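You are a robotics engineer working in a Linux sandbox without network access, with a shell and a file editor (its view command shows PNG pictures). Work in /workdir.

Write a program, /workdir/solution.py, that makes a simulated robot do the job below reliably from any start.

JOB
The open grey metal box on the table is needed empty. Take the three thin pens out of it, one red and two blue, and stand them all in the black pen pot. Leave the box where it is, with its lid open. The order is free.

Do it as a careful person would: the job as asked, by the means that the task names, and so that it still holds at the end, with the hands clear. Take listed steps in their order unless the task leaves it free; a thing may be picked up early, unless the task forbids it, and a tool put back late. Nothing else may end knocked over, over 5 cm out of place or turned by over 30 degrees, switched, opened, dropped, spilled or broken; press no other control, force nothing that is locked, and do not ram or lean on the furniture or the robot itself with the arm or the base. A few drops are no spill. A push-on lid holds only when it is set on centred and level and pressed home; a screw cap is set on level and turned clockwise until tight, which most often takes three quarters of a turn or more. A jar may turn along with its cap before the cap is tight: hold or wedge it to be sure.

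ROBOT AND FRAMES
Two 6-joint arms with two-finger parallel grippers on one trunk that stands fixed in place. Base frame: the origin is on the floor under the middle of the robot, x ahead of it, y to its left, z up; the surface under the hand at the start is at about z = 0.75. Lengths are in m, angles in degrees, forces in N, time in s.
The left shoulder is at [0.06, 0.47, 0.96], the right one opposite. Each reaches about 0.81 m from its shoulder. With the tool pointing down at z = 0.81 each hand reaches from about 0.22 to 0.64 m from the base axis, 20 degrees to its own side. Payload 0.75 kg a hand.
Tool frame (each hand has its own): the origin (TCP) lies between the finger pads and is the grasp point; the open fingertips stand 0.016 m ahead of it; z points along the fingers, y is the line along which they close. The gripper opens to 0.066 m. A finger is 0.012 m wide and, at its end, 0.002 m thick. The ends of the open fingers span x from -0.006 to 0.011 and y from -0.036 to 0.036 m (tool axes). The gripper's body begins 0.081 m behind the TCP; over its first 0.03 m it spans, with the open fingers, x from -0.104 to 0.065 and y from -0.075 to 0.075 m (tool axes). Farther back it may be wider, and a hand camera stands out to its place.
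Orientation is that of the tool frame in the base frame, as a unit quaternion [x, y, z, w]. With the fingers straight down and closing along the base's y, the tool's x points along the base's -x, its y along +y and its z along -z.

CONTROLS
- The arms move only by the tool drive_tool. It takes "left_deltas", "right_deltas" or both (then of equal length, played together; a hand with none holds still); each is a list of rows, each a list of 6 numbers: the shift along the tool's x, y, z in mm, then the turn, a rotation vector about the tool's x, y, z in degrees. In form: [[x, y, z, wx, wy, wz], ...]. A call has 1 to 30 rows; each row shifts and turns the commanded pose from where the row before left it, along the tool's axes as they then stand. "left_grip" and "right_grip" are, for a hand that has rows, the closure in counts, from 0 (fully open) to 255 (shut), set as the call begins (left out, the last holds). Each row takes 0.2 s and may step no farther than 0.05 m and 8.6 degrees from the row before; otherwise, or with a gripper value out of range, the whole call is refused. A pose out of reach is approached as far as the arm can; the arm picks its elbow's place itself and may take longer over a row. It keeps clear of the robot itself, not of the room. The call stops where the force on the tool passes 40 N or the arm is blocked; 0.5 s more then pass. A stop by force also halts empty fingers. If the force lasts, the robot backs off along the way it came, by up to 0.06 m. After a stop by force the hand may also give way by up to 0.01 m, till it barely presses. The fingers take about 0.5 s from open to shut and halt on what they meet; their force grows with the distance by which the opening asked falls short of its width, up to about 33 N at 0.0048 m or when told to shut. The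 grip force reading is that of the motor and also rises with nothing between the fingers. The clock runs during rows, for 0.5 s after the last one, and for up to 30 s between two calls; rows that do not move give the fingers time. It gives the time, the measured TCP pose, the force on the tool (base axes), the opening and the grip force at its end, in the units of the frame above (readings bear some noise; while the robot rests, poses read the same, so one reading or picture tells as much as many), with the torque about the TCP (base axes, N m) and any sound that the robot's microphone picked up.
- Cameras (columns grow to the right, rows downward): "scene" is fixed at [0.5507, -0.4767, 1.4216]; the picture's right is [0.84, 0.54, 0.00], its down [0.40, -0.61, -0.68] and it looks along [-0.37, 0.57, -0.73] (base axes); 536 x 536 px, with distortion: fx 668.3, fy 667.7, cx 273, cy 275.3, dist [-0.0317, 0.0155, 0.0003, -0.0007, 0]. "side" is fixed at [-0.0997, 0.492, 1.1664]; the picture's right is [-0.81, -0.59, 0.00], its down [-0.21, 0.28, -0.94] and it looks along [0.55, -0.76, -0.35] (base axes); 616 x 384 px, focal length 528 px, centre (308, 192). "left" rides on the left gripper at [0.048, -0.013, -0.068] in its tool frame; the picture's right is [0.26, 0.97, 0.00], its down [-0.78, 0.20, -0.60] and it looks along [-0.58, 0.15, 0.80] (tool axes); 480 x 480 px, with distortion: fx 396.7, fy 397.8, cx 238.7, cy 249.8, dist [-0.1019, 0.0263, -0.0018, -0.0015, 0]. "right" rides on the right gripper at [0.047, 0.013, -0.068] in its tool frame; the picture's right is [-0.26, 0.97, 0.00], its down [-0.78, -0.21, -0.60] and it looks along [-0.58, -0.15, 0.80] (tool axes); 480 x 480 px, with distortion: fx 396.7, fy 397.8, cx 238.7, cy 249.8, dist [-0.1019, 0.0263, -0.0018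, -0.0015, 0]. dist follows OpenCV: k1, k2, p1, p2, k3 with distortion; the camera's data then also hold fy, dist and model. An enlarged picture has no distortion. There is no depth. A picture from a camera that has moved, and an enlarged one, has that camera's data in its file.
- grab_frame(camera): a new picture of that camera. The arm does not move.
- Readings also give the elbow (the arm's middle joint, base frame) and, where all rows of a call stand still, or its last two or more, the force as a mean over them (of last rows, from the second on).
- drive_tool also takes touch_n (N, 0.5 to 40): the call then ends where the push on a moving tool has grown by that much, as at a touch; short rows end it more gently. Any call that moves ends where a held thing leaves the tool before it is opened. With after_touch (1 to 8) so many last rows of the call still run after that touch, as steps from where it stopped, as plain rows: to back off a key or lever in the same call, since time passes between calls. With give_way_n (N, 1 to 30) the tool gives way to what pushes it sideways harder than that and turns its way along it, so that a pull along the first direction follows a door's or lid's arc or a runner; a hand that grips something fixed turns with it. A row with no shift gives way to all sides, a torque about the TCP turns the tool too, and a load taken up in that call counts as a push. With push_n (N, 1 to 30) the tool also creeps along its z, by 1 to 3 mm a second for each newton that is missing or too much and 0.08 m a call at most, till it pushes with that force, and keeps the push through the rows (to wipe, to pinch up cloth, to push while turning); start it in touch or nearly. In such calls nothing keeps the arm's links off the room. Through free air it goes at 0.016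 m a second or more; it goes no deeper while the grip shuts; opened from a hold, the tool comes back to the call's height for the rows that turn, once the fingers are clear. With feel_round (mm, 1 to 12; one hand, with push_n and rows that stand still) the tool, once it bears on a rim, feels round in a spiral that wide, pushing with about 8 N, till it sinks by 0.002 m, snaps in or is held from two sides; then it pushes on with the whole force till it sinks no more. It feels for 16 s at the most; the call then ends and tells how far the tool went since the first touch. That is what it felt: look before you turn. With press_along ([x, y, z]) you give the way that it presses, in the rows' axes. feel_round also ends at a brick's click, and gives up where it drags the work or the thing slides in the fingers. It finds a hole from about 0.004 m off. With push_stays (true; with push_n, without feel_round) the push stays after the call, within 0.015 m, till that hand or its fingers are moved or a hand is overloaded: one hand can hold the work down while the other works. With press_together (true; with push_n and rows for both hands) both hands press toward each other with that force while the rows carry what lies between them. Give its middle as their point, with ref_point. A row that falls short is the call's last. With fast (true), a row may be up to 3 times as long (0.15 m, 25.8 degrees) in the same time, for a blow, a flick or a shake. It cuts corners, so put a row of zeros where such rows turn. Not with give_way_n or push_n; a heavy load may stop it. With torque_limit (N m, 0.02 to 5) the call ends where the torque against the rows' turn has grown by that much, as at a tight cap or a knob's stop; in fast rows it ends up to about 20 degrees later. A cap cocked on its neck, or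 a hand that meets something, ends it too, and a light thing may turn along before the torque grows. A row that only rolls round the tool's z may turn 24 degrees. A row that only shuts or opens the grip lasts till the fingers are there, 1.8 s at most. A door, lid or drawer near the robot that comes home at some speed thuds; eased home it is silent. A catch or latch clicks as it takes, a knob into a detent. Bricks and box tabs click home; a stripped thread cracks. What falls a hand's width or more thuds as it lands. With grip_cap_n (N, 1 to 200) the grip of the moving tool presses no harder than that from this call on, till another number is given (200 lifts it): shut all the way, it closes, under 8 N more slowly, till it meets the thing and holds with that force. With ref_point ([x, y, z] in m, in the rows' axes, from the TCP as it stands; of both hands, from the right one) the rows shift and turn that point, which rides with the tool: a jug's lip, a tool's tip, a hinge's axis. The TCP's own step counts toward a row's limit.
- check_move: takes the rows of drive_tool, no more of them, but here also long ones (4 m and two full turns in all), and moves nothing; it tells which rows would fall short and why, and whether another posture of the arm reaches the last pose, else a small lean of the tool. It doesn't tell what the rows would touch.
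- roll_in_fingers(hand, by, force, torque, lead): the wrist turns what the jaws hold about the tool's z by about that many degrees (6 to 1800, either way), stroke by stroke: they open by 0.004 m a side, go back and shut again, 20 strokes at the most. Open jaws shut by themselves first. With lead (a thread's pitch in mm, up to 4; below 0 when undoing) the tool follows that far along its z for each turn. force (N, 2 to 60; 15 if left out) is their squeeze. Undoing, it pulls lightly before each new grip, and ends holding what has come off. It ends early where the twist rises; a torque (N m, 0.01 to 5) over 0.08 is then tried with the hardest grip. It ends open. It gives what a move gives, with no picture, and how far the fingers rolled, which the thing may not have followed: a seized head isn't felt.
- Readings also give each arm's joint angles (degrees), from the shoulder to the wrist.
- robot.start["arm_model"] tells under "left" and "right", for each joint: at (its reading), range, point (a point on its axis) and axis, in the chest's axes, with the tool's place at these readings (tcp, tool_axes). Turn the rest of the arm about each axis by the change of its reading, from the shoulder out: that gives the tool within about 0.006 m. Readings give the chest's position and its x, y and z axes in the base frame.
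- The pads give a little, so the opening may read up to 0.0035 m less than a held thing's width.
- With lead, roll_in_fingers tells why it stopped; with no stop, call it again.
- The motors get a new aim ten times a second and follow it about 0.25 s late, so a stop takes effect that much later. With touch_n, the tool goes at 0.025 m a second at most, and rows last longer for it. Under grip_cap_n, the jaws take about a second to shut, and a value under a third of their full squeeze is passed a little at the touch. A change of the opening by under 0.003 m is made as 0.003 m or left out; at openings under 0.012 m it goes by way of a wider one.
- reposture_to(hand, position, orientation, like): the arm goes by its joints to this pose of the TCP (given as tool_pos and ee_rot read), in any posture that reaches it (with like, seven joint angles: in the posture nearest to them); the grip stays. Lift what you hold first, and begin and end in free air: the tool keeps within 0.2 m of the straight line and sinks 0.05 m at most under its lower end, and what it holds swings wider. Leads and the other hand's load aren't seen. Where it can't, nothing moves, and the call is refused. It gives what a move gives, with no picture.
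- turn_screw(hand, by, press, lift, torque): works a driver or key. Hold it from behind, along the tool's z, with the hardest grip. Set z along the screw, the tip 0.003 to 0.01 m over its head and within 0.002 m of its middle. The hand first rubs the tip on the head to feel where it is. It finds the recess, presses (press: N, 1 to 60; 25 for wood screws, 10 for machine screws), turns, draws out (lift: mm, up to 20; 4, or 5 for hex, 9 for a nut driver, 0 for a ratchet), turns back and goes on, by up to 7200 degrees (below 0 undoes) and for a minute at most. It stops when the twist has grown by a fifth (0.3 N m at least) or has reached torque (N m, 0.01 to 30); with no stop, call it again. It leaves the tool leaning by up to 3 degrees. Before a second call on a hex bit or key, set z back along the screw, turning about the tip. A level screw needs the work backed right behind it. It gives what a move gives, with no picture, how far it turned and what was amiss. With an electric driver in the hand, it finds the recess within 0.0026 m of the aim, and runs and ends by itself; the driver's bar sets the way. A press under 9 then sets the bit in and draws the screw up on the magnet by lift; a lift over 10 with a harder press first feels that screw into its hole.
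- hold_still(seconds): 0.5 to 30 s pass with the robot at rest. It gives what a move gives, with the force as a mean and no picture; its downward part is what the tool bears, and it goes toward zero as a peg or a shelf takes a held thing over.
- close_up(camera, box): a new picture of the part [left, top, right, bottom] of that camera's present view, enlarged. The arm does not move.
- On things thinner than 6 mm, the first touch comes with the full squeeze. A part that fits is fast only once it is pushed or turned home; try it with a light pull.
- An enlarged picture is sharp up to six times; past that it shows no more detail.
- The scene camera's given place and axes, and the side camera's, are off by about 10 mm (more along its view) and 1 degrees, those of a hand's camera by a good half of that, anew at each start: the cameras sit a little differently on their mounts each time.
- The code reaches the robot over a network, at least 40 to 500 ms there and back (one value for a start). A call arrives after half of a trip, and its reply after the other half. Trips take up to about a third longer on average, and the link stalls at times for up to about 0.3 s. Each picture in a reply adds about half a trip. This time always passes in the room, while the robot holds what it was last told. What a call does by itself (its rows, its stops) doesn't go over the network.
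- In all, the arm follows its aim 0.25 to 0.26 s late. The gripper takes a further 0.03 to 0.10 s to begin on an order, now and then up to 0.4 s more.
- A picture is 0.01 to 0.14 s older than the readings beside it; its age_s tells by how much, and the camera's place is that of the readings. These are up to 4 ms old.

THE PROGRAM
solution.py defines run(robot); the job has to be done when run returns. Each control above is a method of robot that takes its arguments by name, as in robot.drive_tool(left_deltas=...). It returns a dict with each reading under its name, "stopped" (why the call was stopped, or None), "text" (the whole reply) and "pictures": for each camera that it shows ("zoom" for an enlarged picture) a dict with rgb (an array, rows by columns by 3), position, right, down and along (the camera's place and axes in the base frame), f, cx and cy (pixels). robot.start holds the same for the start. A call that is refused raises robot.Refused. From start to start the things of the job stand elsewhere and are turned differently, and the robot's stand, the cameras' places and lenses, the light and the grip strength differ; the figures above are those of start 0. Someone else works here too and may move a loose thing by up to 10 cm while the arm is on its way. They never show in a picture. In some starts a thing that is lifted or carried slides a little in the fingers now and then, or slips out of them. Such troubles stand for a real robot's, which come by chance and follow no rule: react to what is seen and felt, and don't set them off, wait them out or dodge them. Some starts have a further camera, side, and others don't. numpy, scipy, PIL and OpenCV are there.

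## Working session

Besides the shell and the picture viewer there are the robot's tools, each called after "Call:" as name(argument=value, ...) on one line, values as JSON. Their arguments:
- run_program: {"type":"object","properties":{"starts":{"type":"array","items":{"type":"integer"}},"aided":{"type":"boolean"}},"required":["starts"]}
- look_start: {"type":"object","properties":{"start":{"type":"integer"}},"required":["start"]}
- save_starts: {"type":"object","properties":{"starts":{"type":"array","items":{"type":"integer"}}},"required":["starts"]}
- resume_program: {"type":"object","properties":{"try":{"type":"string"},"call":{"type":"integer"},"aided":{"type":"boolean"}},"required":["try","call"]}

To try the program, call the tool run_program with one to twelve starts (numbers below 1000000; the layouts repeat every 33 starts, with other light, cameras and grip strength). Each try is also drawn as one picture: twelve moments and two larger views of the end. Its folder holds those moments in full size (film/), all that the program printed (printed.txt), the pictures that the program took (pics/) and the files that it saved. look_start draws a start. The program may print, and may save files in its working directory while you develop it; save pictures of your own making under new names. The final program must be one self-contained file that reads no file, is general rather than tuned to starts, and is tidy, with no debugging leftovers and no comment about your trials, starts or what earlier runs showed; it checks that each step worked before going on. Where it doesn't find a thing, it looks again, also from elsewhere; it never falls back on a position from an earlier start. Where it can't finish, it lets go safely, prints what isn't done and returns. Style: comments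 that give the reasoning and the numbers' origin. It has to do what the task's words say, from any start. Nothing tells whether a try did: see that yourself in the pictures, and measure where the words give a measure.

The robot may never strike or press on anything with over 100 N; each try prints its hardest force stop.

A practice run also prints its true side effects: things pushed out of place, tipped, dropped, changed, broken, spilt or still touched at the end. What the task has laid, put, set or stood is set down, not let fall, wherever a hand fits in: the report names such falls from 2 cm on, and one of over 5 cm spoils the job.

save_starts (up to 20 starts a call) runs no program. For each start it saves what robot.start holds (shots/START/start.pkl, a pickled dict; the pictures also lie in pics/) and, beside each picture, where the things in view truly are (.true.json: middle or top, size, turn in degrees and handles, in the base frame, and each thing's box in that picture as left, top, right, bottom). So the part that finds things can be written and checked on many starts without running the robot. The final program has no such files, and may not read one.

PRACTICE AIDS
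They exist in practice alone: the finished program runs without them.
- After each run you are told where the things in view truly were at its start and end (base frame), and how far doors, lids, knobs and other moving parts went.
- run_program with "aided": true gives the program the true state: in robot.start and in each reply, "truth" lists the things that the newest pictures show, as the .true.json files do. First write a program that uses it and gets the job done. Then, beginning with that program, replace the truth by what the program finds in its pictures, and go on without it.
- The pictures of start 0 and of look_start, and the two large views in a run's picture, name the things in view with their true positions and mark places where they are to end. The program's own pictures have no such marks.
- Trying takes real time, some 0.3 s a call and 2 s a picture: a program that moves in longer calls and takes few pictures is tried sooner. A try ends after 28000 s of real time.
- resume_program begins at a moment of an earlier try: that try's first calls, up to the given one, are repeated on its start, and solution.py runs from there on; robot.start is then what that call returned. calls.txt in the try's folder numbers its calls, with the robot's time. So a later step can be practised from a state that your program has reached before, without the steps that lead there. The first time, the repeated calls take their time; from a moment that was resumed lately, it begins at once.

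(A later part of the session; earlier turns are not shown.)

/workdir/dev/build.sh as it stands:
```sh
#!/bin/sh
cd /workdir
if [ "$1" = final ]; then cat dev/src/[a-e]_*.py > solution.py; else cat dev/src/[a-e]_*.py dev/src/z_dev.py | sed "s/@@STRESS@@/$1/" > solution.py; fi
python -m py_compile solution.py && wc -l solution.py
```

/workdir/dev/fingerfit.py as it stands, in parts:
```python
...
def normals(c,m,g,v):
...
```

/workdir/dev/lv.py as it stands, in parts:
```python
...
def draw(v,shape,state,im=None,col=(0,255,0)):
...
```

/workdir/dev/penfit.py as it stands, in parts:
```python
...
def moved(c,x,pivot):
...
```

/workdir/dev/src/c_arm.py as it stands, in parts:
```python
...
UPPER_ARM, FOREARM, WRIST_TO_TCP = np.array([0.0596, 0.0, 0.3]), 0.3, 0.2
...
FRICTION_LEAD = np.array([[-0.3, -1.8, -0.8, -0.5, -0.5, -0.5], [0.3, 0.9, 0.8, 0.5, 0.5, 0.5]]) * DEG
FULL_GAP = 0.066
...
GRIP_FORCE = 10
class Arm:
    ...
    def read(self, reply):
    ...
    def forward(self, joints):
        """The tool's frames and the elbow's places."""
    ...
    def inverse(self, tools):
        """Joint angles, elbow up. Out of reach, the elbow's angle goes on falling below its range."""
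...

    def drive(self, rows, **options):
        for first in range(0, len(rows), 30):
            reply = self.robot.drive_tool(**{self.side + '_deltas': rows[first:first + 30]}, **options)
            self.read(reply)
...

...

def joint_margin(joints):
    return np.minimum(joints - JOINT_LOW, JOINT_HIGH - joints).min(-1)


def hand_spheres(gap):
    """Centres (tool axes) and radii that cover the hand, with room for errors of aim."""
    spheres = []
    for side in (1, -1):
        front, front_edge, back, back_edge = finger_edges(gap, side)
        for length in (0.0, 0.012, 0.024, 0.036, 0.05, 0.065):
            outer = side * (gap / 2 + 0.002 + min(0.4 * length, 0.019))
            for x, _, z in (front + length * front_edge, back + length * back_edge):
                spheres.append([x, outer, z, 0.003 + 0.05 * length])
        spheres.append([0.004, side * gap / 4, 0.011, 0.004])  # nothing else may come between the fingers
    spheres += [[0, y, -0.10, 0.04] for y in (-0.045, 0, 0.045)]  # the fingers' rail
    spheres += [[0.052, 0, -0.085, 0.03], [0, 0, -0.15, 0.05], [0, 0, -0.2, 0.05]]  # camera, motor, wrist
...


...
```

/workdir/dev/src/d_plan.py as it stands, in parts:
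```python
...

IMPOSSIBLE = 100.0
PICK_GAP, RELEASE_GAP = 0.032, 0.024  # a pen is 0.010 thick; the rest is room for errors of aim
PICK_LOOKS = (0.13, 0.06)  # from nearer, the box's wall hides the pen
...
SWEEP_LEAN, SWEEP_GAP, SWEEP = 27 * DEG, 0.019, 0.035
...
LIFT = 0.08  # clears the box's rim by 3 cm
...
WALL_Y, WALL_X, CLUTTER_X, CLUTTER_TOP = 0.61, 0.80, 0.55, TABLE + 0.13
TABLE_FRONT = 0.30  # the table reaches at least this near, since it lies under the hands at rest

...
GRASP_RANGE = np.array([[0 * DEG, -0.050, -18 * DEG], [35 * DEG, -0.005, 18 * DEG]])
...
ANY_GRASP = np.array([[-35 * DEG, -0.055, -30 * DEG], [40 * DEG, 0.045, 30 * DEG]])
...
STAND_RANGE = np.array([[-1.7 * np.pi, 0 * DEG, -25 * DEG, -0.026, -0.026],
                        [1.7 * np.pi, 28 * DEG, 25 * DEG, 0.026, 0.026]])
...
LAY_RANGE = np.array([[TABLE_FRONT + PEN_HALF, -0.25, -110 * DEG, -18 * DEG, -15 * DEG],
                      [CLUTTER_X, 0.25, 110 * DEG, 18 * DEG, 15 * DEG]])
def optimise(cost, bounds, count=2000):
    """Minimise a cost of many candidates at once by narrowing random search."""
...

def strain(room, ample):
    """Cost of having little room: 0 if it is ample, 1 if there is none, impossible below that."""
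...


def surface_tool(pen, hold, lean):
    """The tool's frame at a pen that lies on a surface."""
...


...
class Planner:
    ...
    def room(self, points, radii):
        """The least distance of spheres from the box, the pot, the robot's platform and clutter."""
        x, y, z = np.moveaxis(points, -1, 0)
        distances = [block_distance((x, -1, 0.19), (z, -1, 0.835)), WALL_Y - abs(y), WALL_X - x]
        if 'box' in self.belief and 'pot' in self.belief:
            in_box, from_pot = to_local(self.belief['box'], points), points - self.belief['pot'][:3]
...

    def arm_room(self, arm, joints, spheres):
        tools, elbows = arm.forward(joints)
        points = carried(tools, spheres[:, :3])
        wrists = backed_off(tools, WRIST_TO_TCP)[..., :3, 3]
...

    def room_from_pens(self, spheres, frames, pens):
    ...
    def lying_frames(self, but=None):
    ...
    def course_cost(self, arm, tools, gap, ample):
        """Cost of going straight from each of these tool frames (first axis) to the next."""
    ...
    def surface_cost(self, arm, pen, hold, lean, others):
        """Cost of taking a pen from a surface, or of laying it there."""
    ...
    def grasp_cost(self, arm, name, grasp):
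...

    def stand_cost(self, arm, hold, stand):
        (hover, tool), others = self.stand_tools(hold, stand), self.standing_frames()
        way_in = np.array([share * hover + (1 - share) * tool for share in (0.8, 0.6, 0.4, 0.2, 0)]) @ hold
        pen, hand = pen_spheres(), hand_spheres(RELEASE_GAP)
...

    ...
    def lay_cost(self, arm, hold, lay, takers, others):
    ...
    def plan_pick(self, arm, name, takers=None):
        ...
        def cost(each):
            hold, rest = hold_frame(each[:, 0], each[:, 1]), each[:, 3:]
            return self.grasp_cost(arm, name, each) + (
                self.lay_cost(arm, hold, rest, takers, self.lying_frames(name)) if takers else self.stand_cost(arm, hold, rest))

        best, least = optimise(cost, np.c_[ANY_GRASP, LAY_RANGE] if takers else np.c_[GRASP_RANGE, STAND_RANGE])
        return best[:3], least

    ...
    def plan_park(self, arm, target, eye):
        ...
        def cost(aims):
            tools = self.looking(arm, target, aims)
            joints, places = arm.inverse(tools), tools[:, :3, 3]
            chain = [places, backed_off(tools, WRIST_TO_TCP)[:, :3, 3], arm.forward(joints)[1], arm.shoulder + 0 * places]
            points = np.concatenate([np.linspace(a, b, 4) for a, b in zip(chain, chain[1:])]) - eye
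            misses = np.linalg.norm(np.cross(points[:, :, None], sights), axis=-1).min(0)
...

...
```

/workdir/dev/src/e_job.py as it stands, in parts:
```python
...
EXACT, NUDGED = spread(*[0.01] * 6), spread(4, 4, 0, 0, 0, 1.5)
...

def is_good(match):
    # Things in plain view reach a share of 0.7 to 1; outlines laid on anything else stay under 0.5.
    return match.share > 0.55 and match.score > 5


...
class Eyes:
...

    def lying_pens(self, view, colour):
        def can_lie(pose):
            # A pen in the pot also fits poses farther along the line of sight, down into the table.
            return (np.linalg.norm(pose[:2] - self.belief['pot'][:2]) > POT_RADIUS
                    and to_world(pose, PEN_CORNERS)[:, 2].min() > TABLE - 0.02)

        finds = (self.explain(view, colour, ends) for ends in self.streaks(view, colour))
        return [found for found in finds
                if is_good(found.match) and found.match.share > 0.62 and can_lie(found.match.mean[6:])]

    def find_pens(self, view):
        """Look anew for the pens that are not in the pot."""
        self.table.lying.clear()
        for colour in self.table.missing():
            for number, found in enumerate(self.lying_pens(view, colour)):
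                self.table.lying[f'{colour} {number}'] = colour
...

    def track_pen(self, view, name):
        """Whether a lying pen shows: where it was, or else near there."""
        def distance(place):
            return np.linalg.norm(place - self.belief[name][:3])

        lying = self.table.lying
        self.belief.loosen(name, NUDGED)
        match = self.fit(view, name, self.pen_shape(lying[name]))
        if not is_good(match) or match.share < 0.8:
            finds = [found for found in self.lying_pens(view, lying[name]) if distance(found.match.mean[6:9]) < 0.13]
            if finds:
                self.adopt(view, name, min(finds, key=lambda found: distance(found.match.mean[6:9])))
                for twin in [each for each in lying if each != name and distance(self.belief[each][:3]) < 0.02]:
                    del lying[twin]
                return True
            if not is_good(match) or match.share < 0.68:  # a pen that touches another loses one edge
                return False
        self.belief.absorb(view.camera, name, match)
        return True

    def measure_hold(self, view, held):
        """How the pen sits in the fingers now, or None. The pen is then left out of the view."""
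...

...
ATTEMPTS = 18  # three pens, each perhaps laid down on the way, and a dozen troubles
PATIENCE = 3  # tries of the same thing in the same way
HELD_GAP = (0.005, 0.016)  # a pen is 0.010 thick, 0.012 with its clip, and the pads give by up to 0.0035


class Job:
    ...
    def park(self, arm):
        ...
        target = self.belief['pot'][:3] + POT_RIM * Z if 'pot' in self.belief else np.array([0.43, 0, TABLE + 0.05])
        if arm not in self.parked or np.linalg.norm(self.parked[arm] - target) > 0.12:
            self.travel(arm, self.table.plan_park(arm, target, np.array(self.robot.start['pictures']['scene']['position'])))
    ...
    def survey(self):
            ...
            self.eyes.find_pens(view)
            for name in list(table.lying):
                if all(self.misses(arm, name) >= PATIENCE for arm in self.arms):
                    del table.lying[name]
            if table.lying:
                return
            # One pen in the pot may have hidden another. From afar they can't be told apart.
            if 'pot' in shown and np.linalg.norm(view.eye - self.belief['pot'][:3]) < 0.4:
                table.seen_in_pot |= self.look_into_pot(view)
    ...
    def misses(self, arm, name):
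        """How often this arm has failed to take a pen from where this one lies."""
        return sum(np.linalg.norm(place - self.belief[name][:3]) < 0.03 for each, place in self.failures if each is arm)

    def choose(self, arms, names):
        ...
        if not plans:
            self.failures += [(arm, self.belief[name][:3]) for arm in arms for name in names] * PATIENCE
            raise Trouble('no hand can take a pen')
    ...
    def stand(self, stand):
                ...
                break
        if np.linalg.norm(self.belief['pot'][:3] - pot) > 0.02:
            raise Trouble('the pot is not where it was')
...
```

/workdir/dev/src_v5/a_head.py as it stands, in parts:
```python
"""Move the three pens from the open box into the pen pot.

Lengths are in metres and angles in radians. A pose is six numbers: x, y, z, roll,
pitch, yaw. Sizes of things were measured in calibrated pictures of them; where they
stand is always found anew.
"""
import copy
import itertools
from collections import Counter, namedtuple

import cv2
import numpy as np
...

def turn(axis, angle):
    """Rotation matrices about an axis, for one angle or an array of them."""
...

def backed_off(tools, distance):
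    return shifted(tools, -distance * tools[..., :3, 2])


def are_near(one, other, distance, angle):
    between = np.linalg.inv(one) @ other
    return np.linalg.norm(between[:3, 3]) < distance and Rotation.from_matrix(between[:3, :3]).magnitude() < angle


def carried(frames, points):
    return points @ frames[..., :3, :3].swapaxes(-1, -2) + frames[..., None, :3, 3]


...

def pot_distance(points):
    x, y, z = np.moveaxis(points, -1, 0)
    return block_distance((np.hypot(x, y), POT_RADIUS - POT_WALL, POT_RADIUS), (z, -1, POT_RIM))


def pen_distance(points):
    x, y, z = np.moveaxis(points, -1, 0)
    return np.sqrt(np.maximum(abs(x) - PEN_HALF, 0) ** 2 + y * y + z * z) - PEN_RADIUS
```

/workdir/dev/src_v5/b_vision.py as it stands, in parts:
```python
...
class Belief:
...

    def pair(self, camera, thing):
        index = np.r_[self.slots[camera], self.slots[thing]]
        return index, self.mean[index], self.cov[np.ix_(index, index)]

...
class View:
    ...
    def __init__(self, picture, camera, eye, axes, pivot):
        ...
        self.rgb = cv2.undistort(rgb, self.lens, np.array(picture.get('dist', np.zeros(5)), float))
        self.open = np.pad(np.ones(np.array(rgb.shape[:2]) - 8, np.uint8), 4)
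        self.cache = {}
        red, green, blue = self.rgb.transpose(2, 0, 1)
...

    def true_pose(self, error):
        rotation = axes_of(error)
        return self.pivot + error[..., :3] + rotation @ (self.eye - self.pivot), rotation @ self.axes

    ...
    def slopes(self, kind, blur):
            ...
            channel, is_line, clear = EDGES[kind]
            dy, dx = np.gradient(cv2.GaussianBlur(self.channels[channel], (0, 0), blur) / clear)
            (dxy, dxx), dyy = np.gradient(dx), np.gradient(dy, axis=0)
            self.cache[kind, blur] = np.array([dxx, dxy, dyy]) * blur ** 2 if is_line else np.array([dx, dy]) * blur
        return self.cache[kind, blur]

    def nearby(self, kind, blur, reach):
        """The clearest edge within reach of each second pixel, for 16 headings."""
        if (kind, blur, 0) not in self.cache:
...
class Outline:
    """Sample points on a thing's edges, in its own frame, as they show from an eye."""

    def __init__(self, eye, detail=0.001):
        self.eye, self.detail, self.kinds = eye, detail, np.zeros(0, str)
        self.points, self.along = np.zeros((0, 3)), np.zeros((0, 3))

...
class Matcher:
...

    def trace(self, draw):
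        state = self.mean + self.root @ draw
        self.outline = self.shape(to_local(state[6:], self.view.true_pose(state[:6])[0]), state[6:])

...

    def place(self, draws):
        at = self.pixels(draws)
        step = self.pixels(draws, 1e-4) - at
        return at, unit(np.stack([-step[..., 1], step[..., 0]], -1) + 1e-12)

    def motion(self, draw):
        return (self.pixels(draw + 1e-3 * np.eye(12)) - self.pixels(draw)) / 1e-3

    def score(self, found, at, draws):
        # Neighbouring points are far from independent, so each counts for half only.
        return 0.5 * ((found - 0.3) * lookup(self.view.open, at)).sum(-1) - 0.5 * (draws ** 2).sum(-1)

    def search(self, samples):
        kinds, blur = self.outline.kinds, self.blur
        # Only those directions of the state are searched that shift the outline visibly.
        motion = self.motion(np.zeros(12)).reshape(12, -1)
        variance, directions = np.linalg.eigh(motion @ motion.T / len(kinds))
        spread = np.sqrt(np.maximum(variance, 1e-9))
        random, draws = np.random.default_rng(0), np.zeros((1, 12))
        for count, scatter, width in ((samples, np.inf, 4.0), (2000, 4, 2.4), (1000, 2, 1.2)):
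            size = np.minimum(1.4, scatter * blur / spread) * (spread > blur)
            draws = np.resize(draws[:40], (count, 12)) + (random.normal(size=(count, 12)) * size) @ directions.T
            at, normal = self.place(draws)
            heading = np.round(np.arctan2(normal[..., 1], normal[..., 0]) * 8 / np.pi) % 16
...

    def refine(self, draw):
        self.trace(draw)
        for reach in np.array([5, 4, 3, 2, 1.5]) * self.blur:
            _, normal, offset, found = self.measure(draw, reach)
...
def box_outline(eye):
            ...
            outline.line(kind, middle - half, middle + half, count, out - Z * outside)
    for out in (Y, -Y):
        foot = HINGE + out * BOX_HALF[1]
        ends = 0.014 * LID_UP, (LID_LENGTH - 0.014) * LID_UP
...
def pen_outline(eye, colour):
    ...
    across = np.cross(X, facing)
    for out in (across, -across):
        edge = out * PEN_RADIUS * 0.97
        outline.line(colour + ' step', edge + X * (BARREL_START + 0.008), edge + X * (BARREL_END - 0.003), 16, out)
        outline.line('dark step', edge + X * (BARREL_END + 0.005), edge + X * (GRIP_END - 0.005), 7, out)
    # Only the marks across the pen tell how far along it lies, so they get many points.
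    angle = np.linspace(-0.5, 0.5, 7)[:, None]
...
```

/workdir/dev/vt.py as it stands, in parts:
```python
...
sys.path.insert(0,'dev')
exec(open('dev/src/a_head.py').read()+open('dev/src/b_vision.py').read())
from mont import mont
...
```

```bash
cd /workdir; python - <<'E'
p='dev/src/e_job.py'; s=open(p).read()
def rep(a,b,n=1):
    global s
    assert s.count(a)==n,(a,s.count(a)); s=s.replace(a,b)
a=s.index("    def lying_pens(self"); b=s.index("    def find_pens(self")
s=s[:a]+'''    def lying_pens(self, view, colour):
        pens = []
        for ends in self.streaks(view, colour):
            found = self.explain(view, colour, ends)
            pose = found.match.mean[6:]
            # A pen in the pot also fits poses farther along the line of sight, down into the table.
            can_lie = (apart(pose[:2], self.belief['pot'][:2]) > POT_RADIUS
                       and to_world(pose, PEN_CORNERS)[:, 2].min() > TABLE - 0.02)
            # A glint may cut one pen's streak in two.
            is_new = all(apart(pose, other.match.mean[6:]) > PEN_RADIUS for other in pens)
            if is_good(found.match, 0.62) and can_lie and is_new:
                pens.append(found)
        return pens

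'''+s[b:]
a=s.index("    def track_pen(self"); b=s.index("    def measure_hold(self")
s=s[:a]+'''    def track_pen(self, view, name):
        """Whether a lying pen shows: where it was, or else as near there as it may have been moved."""
        def shift(found):
            return apart(found.match.mean[6:], self.belief[name])

        colour = self.table.lying[name]
        self.belief.loosen(name, NUDGED)
        match = self.fit(view, name, self.pen_shape(colour))
        if not is_good(match, 0.8):
            found = min(self.lying_pens(view, colour), key=shift, default=None)
            if found and shift(found) < 0.13:
                if shift(found) > 0.015:  # then the other pens may have moved too
                    self.table.lying = {name: colour}
                self.adopt(view, name, found)
                return True
            if not is_good(match, 0.68):  # a pen that touches another loses one edge
                return False
        self.belief.absorb(view.camera, name, match)
        return True

'''+s[b:]
rep('''def is_good(match):
    # Things in plain view reach a share of 0.7 to 1; outlines laid on anything else stay under 0.5.
    return match.share > 0.55 and match.score > 5
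''','''def is_good(match, share=0.55):
    # Things in plain view reach a share of 0.7 to 1; outlines laid on anything else stay under 0.5.
    return match.share > share and match.score > 5
''')
rep('''            for name in list(table.lying):
                if all(self.misses(arm, name) >= PATIENCE for arm in self.arms):
                    del table.lying[name]
''','''            for name in list(table.lying):
                # Before a pen is given up, it is looked at from close by.
                limit = PATIENCE if apart(view.eye, self.belief[name]) < CLOSE else PATIENCE - 1
                if all(self.misses(arm, name) >= limit for arm in self.arms):
                    del table.lying[name]
''')
rep("np.linalg.norm(view.eye - self.belief['pot'][:3]) < 0.4","apart(view.eye, self.belief['pot']) < CLOSE")
rep("for arm in arms for name in names] * PATIENCE","for arm in arms for name in names] * (PATIENCE - 1)")
rep('''PATIENCE = 3  # tries of the same thing in the same way
''','''PATIENCE = 3  # tries of the same thing in the same way
CLOSE = 0.4  # from here a pen is 10 pixels wide in a hand's camera
''')
rep("np.linalg.norm(self.parked[arm] - target) > 0.12","apart(self.parked[arm], target) > 0.12")
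rep("return sum(np.linalg.norm(place - self.belief[name][:3]) < 0.03 for each, place in self.failures if each is arm)",
    "return sum(apart(place, self.belief[name]) < 0.03 for each, place in self.failures if each is arm)")
rep("np.linalg.norm(self.belief['pot'][:3] - pot) > 0.02","apart(self.belief['pot'], pot) > 0.02")
open(p,'w').write(s)
p='dev/src/a_head.py'; s=open(p).read()
rep('''def turn(axis, angle):''','''def apart(one, other):
    """The distance between two places or poses."""
    return np.linalg.norm(one[:3] - other[:3])


def turn(axis, angle):''')
open(p,'w').write(s)
E
dev/build.sh final; awk 'length>110{print FILENAME":"FNR": "length}' dev/src/[a-e]*.py | wc -l;  awk 'length>110{print FILENAME":"FNR":"$0}' dev/src/[a-e]*.py | cut -c9-
```

```text
1575 solution.py
46
a_head.py:79:    return np.linalg.norm(between[:3, 3]) < distance and Rotation.from_matrix(between[:3, :3]).magnitude() < angle
b_vision.py:121:            self.cache[kind, blur] = np.array([dxx, dxy, dyy]) * blur ** 2 if is_line else np.array([dx, dy]) * blur
b_vision.py:129:            self.cache[kind, blur, 0] = [cv2.dilate(layer, np.ones((2, 2)))[::2, ::2].copy() for layer in layers]
b_vision.py:226:            draws = np.resize(draws[:40], (count, 12)) + (random.normal(size=(count, 12)) * size) @ directions.T
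b_vision.py:250:        merit = peaks * lookup(self.view.open, probes) * support(strength / 2) * np.exp(-(offsets / reach) ** 2)
b_vision.py:299:        edges = [('light line', far - 0.0025, BOX_RIM), ('grey step', far - 0.0013, 0.005 if outside else BOX_RIM)]
b_vision.py:325:        outline.line('dark step', flank + 0.02 * Z, flank + 0.08 * Z, int(10 * unit(eye) @ unit(eye * [1, 1, 0])) + 1, out)
b_vision.py:335:        outline.line(colour + ' step', edge + X * (BARREL_START + 0.008), edge + X * (BARREL_END - 0.003), 16, out)
c_arm.py:77:            self.leads = np.where(sliding, FRICTION_LEAD * np.clip(self.lead / FRICTION_LEAD, 0, 3), self.leads)
c_arm.py:103:        self.drive([[0] * 6] * 6, grip_cap_n=GRIP_FORCE, **{self.side + '_grip': round(255 * (1 - gap / FULL_GAP))})
d_plan.py:57:    """Tool frames that lead away from a pen stood in the pot, rising so that the fingers do not drag the rim."""
d_plan.py:64:    return frame((POT_RIM + POT_FLOOR) / 2 * Z - (PEN_HALF - (POT_RIM - POT_FLOOR) / 2 / np.cos(lean))[..., None] * axes[..., 0], axes)
d_plan.py:88:                    (BOX_HALF + 0.03 - abs(in_box[..., :2])).min(-1), 0.08 - np.hypot(from_pot[..., 0], from_pot[..., 1])]
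d_plan.py:89:            free += [0.07 - np.hypot(x - self.belief[name][0], y - self.belief[name][1]) for name in self.lying]
d_plan.py:139:        tools = np.array([backed_off(tool, PICK_LOOKS[0]), backed_off(tool, 0.03), tool, shifted(tool, LIFT * Z)])
d_plan.py:141:                + np.minimum(strain(self.room_from_pens(hand_spheres(PICK_GAP), tool, others) + 0.004, 0.012), 3)
d_plan.py:191:        then = [self.surface_cost(taker, pen, new_hold, lay[:, 4], others) + cost for taker, new_hold, cost in takers]
d_plan.py:201:                self.lay_cost(arm, hold, rest, takers, self.lying_frames(name)) if takers else self.stand_cost(arm, hold, rest))
d_plan.py:203:        best, least = optimise(cost, np.c_[ANY_GRASP, LAY_RANGE] if takers else np.c_[GRASP_RANGE, STAND_RANGE])
d_plan.py:216:            return (self.surface_cost(arm, pen, hold, lean, []) + IMPOSSIBLE * (self.room(way, PEN_RADIUS) < 0)
d_plan.py:220:        return min((optimise(cost, np.c_[ANY_GRASP[:, :2], [lean, lean]], 300) for lean in (SWEEP_LEAN, -SWEEP_LEAN)),
d_plan.py:245:            return (self.course_cost(arm, tools[None], FULL_GAP, 0.05) - 3 * unit(offset)[:, 2] + 3 * offset[:, 2]
d_plan.py:248:        best, least = optimise(cost, np.c_[target + [[-0.25, -0.25, 0.28], [0.25, 0.25, 0.45]], [-np.pi, np.pi]], 500)
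d_plan.py:253:        sights = unit(np.array(list(itertools.product((0.3, 0.45, 0.6), np.linspace(-0.35, 0.35, 8), [TABLE]))) - eye)
d_plan.py:258:            chain = [places, backed_off(tools, WRIST_TO_TCP)[:, :3, 3], arm.forward(joints)[1], arm.shoulder + 0 * places]
d_plan.py:261:            return (self.course_cost(arm, tools[None], FULL_GAP, 0.03) + np.maximum(1 - misses / 0.12, 0).mean(-1)
d_plan.py:284:            ways = [arm.inverse(shifted(arm.forward(end)[0], each[..., 3 * i:3 * i + 3])) for i, end in enumerate(ends)]
e_job.py:102:            points, eye = (to_local(self.belief['box'], to_world(pose, each)) for each in (outline.points, eye))
e_job.py:127:            moved = self.seek(view, shape, self.belief[name], MOVED, 6000) if far and near.share < 0.8 else None
e_job.py:139:            found = self.seek(view, shape, found.match.mean[6:] * [1, 1, 0, 0, 0, 1] + [0, 0, TABLE, 0, 0, 0], MOVED, 6000)
e_job.py:148:        grid = np.stack(np.meshgrid(np.arange(0.15, 0.8, 0.001), np.arange(-0.6, 0.6, 0.001), [TABLE + 0.009]), -1)[:, :, 0]
e_job.py:152:        outside_pot.cover(self.pixels(view, pot + np.r_[ring * POT_RADIUS, ring * (POT_RADIUS + 0.012) + 0.13 * Z]))
e_job.py:174:            return self.seek(view, shape, pen_pose(middle, end - start), sigma + spread(doubt, doubt, 0, 0.1, 0, 7))
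e_job.py:184:        propped = best_of(seek(way, heights, spread(0, 0, 10, 0, 8, 0)) for way in (ends, ends[::-1]) for heights in PROPS)
e_job.py:258:        barrel = np.array([x * X + 0.003 * out for x in np.linspace(BARREL_START, RING, 8) for out in (Y, Z, -Y, -Z)])
e_job.py:260:            finds = [self.seek(view, lambda eye, _: pen_outline(eye, colour), pen_pose(pot + pose[:3, 3], pose[:3, 0]),
e_job.py:334:        near = are_near(self.true_tool(arm), tool, 0.045, 25 * DEG) and self.straight_path(arm, tool) is not None
e_job.py:349:        In free air, friction reads as up to 8 N upward. The arm may lag by 9 mm there, but then it follows on.
e_job.py:369:        target = self.belief['pot'][:3] + POT_RIM * Z if 'pot' in self.belief else np.array([0.43, 0, TABLE + 0.05])
e_job.py:371:            self.travel(arm, self.table.plan_park(arm, target, np.array(self.robot.start['pictures']['scene']['position'])))
e_job.py:384:            tool, cost, arm = min(((*self.table.plan_view(arm, target), arm) for arm in self.arms), key=lambda plan: plan[1])
e_job.py:437:                grasp, cost = table.plan_sweep(arm, name) if way == 'sweep' else table.plan_pick(arm, name, takers)
e_job.py:454:        if not self.eyes.find(view, 'box', far=not close) and not close and self.table.over_box(self.belief[name][:3]):
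e_job.py:550:        short = self.lower(arm, [shifted(hover, (tool - hover)[:3, 3] * share) for share in (depths + HOVER) / (depths[-1] + HOVER)])
e_job.py:578:            lay, cost = optimise(lambda each: table.lay_cost(arm, hold, each, takers, table.lying_frames()), LAY_RANGE)
e_job.py:668:            print(f'A {colour} pen was stood in the pot and lies nowhere else, but it does not show among the others.')
```

```bash
cd /workdir; rm -rf dev/src_v6; cp -r dev/src dev/src_v6; cp solution.py dev/pre_tidy.py; cat dev/lv.py | head -40; python - <<'E'
def edit(p, pairs):
    s=open(p).read()
    for a,b in pairs:
        assert s.count(a)==1,(p,a,s.count(a)); s=s.replace(a,b)
    open(p,'w').write(s)

edit('dev/src/a_head.py',[
('''"""Move the three pens from the open box into the pen pot.

Lengths are in metres and angles in radians. A pose is six numbers: x, y, z, roll,
pitch, yaw. Sizes of things were measured in calibrated pictures of them; where they
stand is always found anew.
"""''','''"""Move the three pens from the open box into the pen pot.

Box, pot and pens are found by laying their outlines on the pictures. The same fits correct the
errors of the cameras and of the arms' readings. Each pen is pinched at its back end, turned tip
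down, lowered to the pot's floor and let go. After any trouble the hands get clear and the table
is looked at anew.

Lengths are in metres and angles in radians. A pose is six numbers: x, y, z, roll, pitch, yaw.
A frame is a homogeneous transform. Sizes of things and fingers are as measured in calibrated
pictures of them; where things stand is always found anew.
"""'''),
('''    between = np.linalg.inv(one) @ other
    return np.linalg.norm(between[:3, 3]) < distance and Rotation.from_matrix(between[:3, :3]).magnitude() < angle
''','''    twist = Rotation.from_matrix(one[:3, :3].T @ other[:3, :3])
    return apart(one[:, 3], other[:, 3]) < distance and twist.magnitude() < angle
'''),
('''def backed_off(tools, distance):
''','''def backed_off(tools, distance):
    """Tool frames drawn back along their fingers."""
'''),
('''def carried(frames, points):
''','''def carried(frames, points):
    """Where points lie that ride with these frames."""
'''),
('''def pot_distance(points):
''','''def pot_distance(points):
    """Signed distance from the pot's wall, for points in the pot's frame."""
'''),
('''def pen_distance(points):
''','''def pen_distance(points):
    """Signed distance from a pen, for points in its frame."""
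'''),
])

edit('dev/src/b_vision.py',[
('''            dy, dx = np.gradient(cv2.GaussianBlur(self.channels[channel], (0, 0), blur) / clear)
            (dxy, dxx), dyy = np.gradient(dx), np.gradient(dy, axis=0)
            self.cache[kind, blur] = np.array([dxx, dxy, dyy]) * blur ** 2 if is_line else np.array([dx, dy]) * blur
''','''            dy, dx = np.gradient(cv2.GaussianBlur(self.channels[channel], (0, 0), blur) / clear)
            if is_line:
                (dxy, dxx), dyy = np.gradient(dx), np.gradient(dy, axis=0)
                self.cache[kind, blur] = np.array([dxx, dxy, dyy]) * blur ** 2
            else:
                self.cache[kind, blur] = np.array([dx, dy]) * blur
'''),
('''            self.cache[kind, blur, 0] = [cv2.dilate(layer, np.ones((2, 2)))[::2, ::2].copy() for layer in layers]
''','''            self.cache[kind, blur, 0] = [cv2.dilate(layer, np.ones((2, 2)))[::2, ::2].copy()
                                         for layer in layers]
'''),
('''        for count, scatter, width in ((samples, np.inf, 4.0), (2000, 4, 2.4), (1000, 2, 1.2)):
            size = np.minimum(1.4, scatter * blur / spread) * (spread > blur)
            draws = np.resize(draws[:40], (count, 12)) + (random.normal(size=(count, 12)) * size) @ directions.T
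''','''        # Each round scatters less (in units of the blur) about the best so far, on narrower edges.
        for count, scatter, width in ((samples, np.inf, 4.0), (2000, 4, 2.4), (1000, 2, 1.2)):
            size = np.minimum(1.4, scatter * blur / shift) * (shift > blur)
            noise = (random.normal(size=(count, 12)) * size) @ directions.T
            draws = np.resize(draws[:40], (count, 12)) + noise
'''),
('''        spread = np.sqrt(np.maximum(variance, 1e-9))
''','''        shift = np.sqrt(np.maximum(variance, 1e-9))
'''),
('''        merit = peaks * lookup(self.view.open, probes) * support(strength / 2) * np.exp(-(offsets / reach) ** 2)
''','''        nearness = np.exp(-(offsets / reach) ** 2)
        merit = peaks * lookup(self.view.open, probes) * support(strength / 2) * nearness
'''),
('''        # Neighbouring points are far from independent, so each counts for half only.
''','''        # Support under 0.3 comes by chance and counts against a fit. Neighbouring points are far
        # from independent, so each counts for half only.
'''),
('''    def motion(self, draw):
''','''    def motion(self, draw):
        """How the outline's pixels shift with each part of a draw."""
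'''),
('''    def place(self, draws):
''','''    def place(self, draws):
        """The outline's pixels and outward normals."""
'''),
('''    def trace(self, draw):
''','''    def trace(self, draw):
        """Work out which edges show in this state."""
'''),
('''    def search(self, samples):
''','''    def search(self, samples):
        """Random draws, the best first."""
'''),
('''    def refine(self, draw):
''','''    def refine(self, draw):
        """Least squares onto the nearest edges, which are sought within less and less reach."""
'''),
('''        edges = [('light line', far - 0.0025, BOX_RIM), ('grey step', far - 0.0013, 0.005 if outside else BOX_RIM)]
''','''        # The rim is a light line. Grey meets wood at the foot of a near wall and the rim of a far one.
        edges = [('light line', far - 0.0025, BOX_RIM),
                 ('grey step', far - 0.0013, 0.005 if outside else BOX_RIM)]
'''),
('''    for out in (Y, -Y):
        foot = HINGE''','''    for out in (Y, -Y):  # the sides of the lid
        foot = HINGE'''),
('''    for side in (1, -1):
        out = turn(Z, side * np.arccos(min(POT_RADIUS / np.hypot(*eye[:2]), 1))) @ unit(eye * [1, 1, 0])
        flank = out * (POT_RADIUS - 0.0008)
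        outline.line('dark step', flank + 0.02 * Z, flank + 0.08 * Z, int(10 * unit(eye) @ unit(eye * [1, 1, 0])) + 1, out)
''','''    level = unit(eye * [1, 1, 0])
    count = int(10 * unit(eye) @ level) + 1  # the flanks look shorter from above
    for side in (1, -1):
        out = turn(Z, side * np.arccos(min(POT_RADIUS / np.hypot(*eye[:2]), 1))) @ level
        flank = out * (POT_RADIUS - 0.0008)
        outline.line('dark step', flank + 0.02 * Z, flank + 0.08 * Z, count, out)
'''),
('''    for out in (across, -across):
        edge = out * PEN_RADIUS * 0.97
        outline.line(colour + ' step', edge + X * (BARREL_START + 0.008), edge + X * (BARREL_END - 0.003), 16, out)
        outline.line('dark step', edge + X * (BARREL_END + 0.005), edge + X * (GRIP_END - 0.005), 7, out)
''','''    # The flanks of the coloured barrel and of the black grip, short of their rounded ends.
    flanks = ((colour + ' step', BARREL_START + 0.008, BARREL_END - 0.003, 16),
              ('dark step', BARREL_END + 0.005, GRIP_END - 0.005, 7))
    for out, (kind, start, end, count) in itertools.product((across, -across), flanks):
        edge = out * PEN_RADIUS * 0.97
        outline.line(kind, edge + X * start, edge + X * end, count, out)
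'''),
('''    def true_pose(self, error):
''','''    def true_pose(self, error):
        """The camera's place and axes, given its error."""
'''),
('''        self.open = np.pad(np.ones(np.array(rgb.shape[:2]) - 8, np.uint8), 4)
''','''        self.open = np.pad(np.ones(np.array(rgb.shape[:2]) - 8, np.uint8), 4)  # the pixels that count
'''),
('''    def pair(self, camera, thing):
''','''    def pair(self, camera, thing):
        """Indices, mean and covariance of a camera's error and a thing's pose."""
'''),
('''    """Sample points on a thing's edges, in its own frame, as they show from an eye."""
''','''    """Sample points on a thing's edges, in its own frame, as they show from an eye.

    The detail is the size of the smallest feature that is to be seen.
    """
'''),
])

edit('dev/src/c_arm.py',[
('''            self.leads = np.where(sliding, FRICTION_LEAD * np.clip(self.lead / FRICTION_LEAD, 0, 3), self.leads)
''','''            shown = FRICTION_LEAD * np.clip(self.lead / FRICTION_LEAD, 0, 3)
            self.leads = np.where(sliding, shown, self.leads)
'''),
('''        self.drive([[0] * 6] * 6, grip_cap_n=GRIP_FORCE, **{self.side + '_grip': round(255 * (1 - gap / FULL_GAP))})
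''','''        counts = round(255 * (1 - gap / FULL_GAP))
        self.drive([[0] * 6] * 6, grip_cap_n=GRIP_FORCE, **{self.side + '_grip': counts})
'''),
('''    def drive(self, rows, **options):
''','''    def drive(self, rows, **options):
        """Play rows, 30 to a call. Returns why the robot stopped early, or None."""
'''),
('''def joint_margin(joints):
''','''def joint_margin(joints):
    """How far the joint that is nearest to its limit still is from it."""
'''),
('''    spheres += [[0, y, -0.10, 0.04]''','''    # The body spans x from -0.104 to 0.065 and y from -0.075 to 0.075, from 0.081 behind the TCP on.
    spheres += [[0, y, -0.10, 0.04]'''),
])

edit('dev/src/d_plan.py',[
('''    """Tool frames that lead away from a pen stood in the pot, rising so that the fingers do not drag the rim."""
''','''    """Tool frames that lead away from a pen in the pot, rising so that no finger drags the rim."""
'''),
('''    return frame((POT_RIM + POT_FLOOR) / 2 * Z - (PEN_HALF - (POT_RIM - POT_FLOOR) / 2 / np.cos(lean))[..., None] * axes[..., 0], axes)
''','''    beyond = PEN_HALF - (POT_RIM - POT_FLOOR) / 2 / np.cos(lean)  # from the pot's middle to the pen's
    return frame((POT_RIM + POT_FLOOR) / 2 * Z - beyond[..., None] * axes[..., 0], axes)
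'''),
('''        distances = [block_distance((x, -1, 0.19), (z, -1, 0.835)), WALL_Y - abs(y), WALL_X - x]
''','''        distances = [block_distance((x, -1, PLATFORM_X), (z, -1, PLATFORM_TOP)), WALL_Y - abs(y), WALL_X - x]
'''),
('''TABLE_FRONT = 0.30''','''PLATFORM_X, PLATFORM_TOP = 0.19, 0.835  # the front and the top of what the arms are mounted on
TABLE_FRONT = 0.30'''),
('''                    (BOX_HALF + 0.03 - abs(in_box[..., :2])).min(-1), 0.08 - np.hypot(from_pot[..., 0], from_pot[..., 1])]
            free += [0.07 - np.hypot(x - self.belief[name][0], y - self.belief[name][1]) for name in self.lying]
''','''                    (BOX_HALF + 0.03 - abs(in_box[..., :2])).min(-1),
                    2 * POT_RADIUS - np.hypot(from_pot[..., 0], from_pot[..., 1])]
            free += [PEN_HALF - np.hypot(x - pen[0, 3], y - pen[1, 3]) for pen in self.lying_frames()]
'''),
('''    def arm_room(self, arm, joints, spheres):
''','''    def arm_room(self, arm, joints, spheres):
        """The room round hand and forearm. Of the hand, only the fingers may reach the table."""
'''),
('''        tools = np.array([backed_off(tool, PICK_LOOKS[0]), backed_off(tool, 0.03), tool, shifted(tool, LIFT * Z)])
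        return (self.course_cost(arm, tools, PICK_GAP, 0.008)
                + np.minimum(strain(self.room_from_pens(hand_spheres(PICK_GAP), tool, others) + 0.004, 0.012), 3)
''','''        tools = [backed_off(tool, PICK_LOOKS[0]), backed_off(tool, 0.03), tool, shifted(tool, LIFT * Z)]
        from_others = self.room_from_pens(hand_spheres(PICK_GAP), tool, others)
        return (self.course_cost(arm, np.array(tools), PICK_GAP, 0.008)
                + np.minimum(strain(from_others + 0.004, 0.012), AWKWARD)  # a finger may nudge a pen aside
'''),
('''IMPOSSIBLE = 100.0
''','''# Each thing that a plan is short of costs up to 1, so an easy plan costs less than 2.
AWKWARD, IMPOSSIBLE = 3.0, 100.0
'''),
('''        then = [self.surface_cost(taker, pen, new_hold, lay[:, 4], others) + cost for taker, new_hold, cost in takers]
''','''        then = [self.surface_cost(taker, pen, new_hold, lay[:, 4], others) + cost
                for taker, new_hold, cost in takers]
'''),
('''            return self.grasp_cost(arm, name, each) + (
                self.lay_cost(arm, hold, rest, takers, self.lying_frames(name)) if takers else self.stand_cost(arm, hold, rest))

        best, least = optimise(cost, np.c_[ANY_GRASP, LAY_RANGE] if takers else np.c_[GRASP_RANGE, STAND_RANGE])
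''','''            then = (self.lay_cost(arm, hold, rest, takers, self.lying_frames(name)) if takers
                    else self.stand_cost(arm, hold, rest))
            return self.grasp_cost(arm, name, each) + then

        bounds = np.c_[ANY_GRASP, LAY_RANGE] if takers else np.c_[GRASP_RANGE, STAND_RANGE]
        best, least = optimise(cost, bounds)
'''),
('''            return (self.surface_cost(arm, pen, hold, lean, []) + IMPOSSIBLE * (self.room(way, PEN_RADIUS) < 0)
''','''            return (self.surface_cost(arm, pen, hold, lean, [])
                    + IMPOSSIBLE * (self.room(way, PEN_RADIUS) < 0)
'''),
('''        return min((optimise(cost, np.c_[ANY_GRASP[:, :2], [lean, lean]], 300) for lean in (SWEEP_LEAN, -SWEEP_LEAN)),
                   key=lambda plan: plan[1])
''','''        return cheapest(optimise(cost, np.c_[ANY_GRASP[:, :2], [lean, lean]], 300)
                        for lean in (SWEEP_LEAN, -SWEEP_LEAN))
'''),
('''def strain(room, ample):''','''def cheapest(plans):
    """Of tuples whose second part is a cost."""
    return min(plans, key=lambda plan: plan[1])


def strain(room, ample):'''),
('''            return (self.course_cost(arm, tools[None], FULL_GAP, 0.05) - 3 * unit(offset)[:, 2] + 3 * offset[:, 2]
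''','''            return (self.course_cost(arm, tools[None], FULL_GAP, 0.05)
                    - 3 * unit(offset)[:, 2] + 3 * offset[:, 2]  # steep and near
'''),
('''        best, least = optimise(cost, np.c_[target + [[-0.25, -0.25, 0.28], [0.25, 0.25, 0.45]], [-np.pi, np.pi]], 500)
''','''        eyes = target + [[-0.25, -0.25, 0.28], [0.25, 0.25, 0.45]]  # the fingers stay clear of the pens
        best, least = optimise(cost, np.c_[eyes, [-np.pi, np.pi]], 500)
'''),
('''        sights = unit(np.array(list(itertools.product((0.3, 0.45, 0.6), np.linspace(-0.35, 0.35, 8), [TABLE]))) - eye)
''','''        sights = unit(table_grid((0.3, 0.45, 0.6), np.linspace(-0.35, 0.35, 8)) - eye)
'''),
('''def surface_tool(pen, hold, lean):''','''def table_grid(xs, ys):
    return np.array(list(itertools.product(xs, ys, [TABLE])))


def surface_tool(pen, hold, lean):'''),
('''            joints, places = arm.inverse(tools), tools[:, :3, 3]
            chain = [places, backed_off(tools, WRIST_TO_TCP)[:, :3, 3], arm.forward(joints)[1], arm.shoulder + 0 * places]
''','''            places, elbows = tools[:, :3, 3], arm.forward(arm.inverse(tools))[1]
            chain = [places, backed_off(tools, WRIST_TO_TCP)[:, :3, 3], elbows, arm.shoulder]
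'''),
('''            return (self.course_cost(arm, tools[None], FULL_GAP, 0.03) + np.maximum(1 - misses / 0.12, 0).mean(-1)
                    + np.maximum(1 - np.linalg.norm(points, axis=-1).min(0) / 0.2, 0) + 0.1 * abs(aims[:, 3])
''','''            return (self.course_cost(arm, tools[None], FULL_GAP, 0.03)
                    + np.maximum(1 - misses / 0.12, 0).mean(-1)  # off the eye's lines of sight
                    + np.maximum(1 - np.linalg.norm(points, axis=-1).min(0) / 0.2, 0)  # and off the eye
                    + 0.1 * abs(aims[:, 3])
'''),
('''            ways = [arm.inverse(shifted(arm.forward(end)[0], each[..., 3 * i:3 * i + 3])) for i, end in enumerate(ends)]
            return np.array([ends[0] + 0 * ways[0], *ways, ends[1] + 0 * ways[0]])
''','''            ways = [arm.inverse(shifted(arm.forward(end)[0], shift))
                    for end, shift in zip(ends, np.split(each, 2, -1))]
            return np.array(np.broadcast_arrays(ends[0], *ways, ends[1]))
'''),
('''    def stand_cost(self, arm, hold, stand):
''','''    def stand_cost(self, arm, hold, stand):
        """Cost of lowering a pen into the pot, letting go and leaving."""
'''),
])
E
dev/build.sh final
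```

```text
# views out of logs, through the program's own classes
import sys,pickle,glob,json,time
sys.path.insert(0,'/workdir/dev')
exec(''.join(open(f).read() for f in sorted(glob.glob('/workdir/dev/src/[a-e]_*.py'))))
from mont import mont
np.set_printoptions(precision=1,suppress=True,linewidth=200)
U=np.r_[[1e3]*3,[57.3]*3]
class Replay:
    def __init__(s,log): s.log=log;s.start=log[0][2];s.i=0
    def drive_tool(s,**k): s.i+=1;return s.log[s.i][2]
    def grab_frame(s,camera):
        s.i+=1;return s.log[s.i][2]
def load(run):
    log=pickle.load(open(f'/workdir/runs/{run}/log.pkl','rb'));r=Replay(log);job=Job(r)
    for arm in job.arms: job.eyes.calibrate(arm)
    return job,log
def view_at(job,log,i):
    j=i
    while 'left_tool_pos' not in log[j][2]: j-=1
    for a in job.arms:a.read(log[j][2])
    job.robot.i=i-1;cam=log[i][1]['camera']
    return job.eyes.fixed_view(cam) if cam in job.eyes.fixed else job.eyes.hand_view(job.arms[cam=='right'])
def truth(log,i,name): return [t for t in log[i][2].get('truth') or [] if t['name']==name and 'centre' in t]
def set_truth(job,log,i):
    for n,t in (('box','cash box'),('pot','pen pot')):
        for j in range(i,-1,-1):
            tt=truth(log,j,t)
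            if tt: job.belief.start(n,np.r_[tt[0]['centre'][:2],TABLE,0,0,(tt[0]['yaw']+90)*DEG*(n=='box')],spread(2,2,.5,.1,.1,1));break
def draw(v,shape,state,im=None,col=(0,255,0)):
    if im is None:
        im=np.clip(v.rgb[...,::-1]*1.5,0,255).astype(np.uint8).copy();im[v.open==0]//=2
    o=shape(to_local(state[6:],v.true_pose(state[:6])[0]),state[6:])
    for u in v.pixels(state,o.points):
        if np.abs(u).max()<2000:cv2.circle(im,tuple(int(x) for x in np.round(u*8)),6,col,-1,cv2.LINE_AA,3)
    return im
1638 solution.py
```

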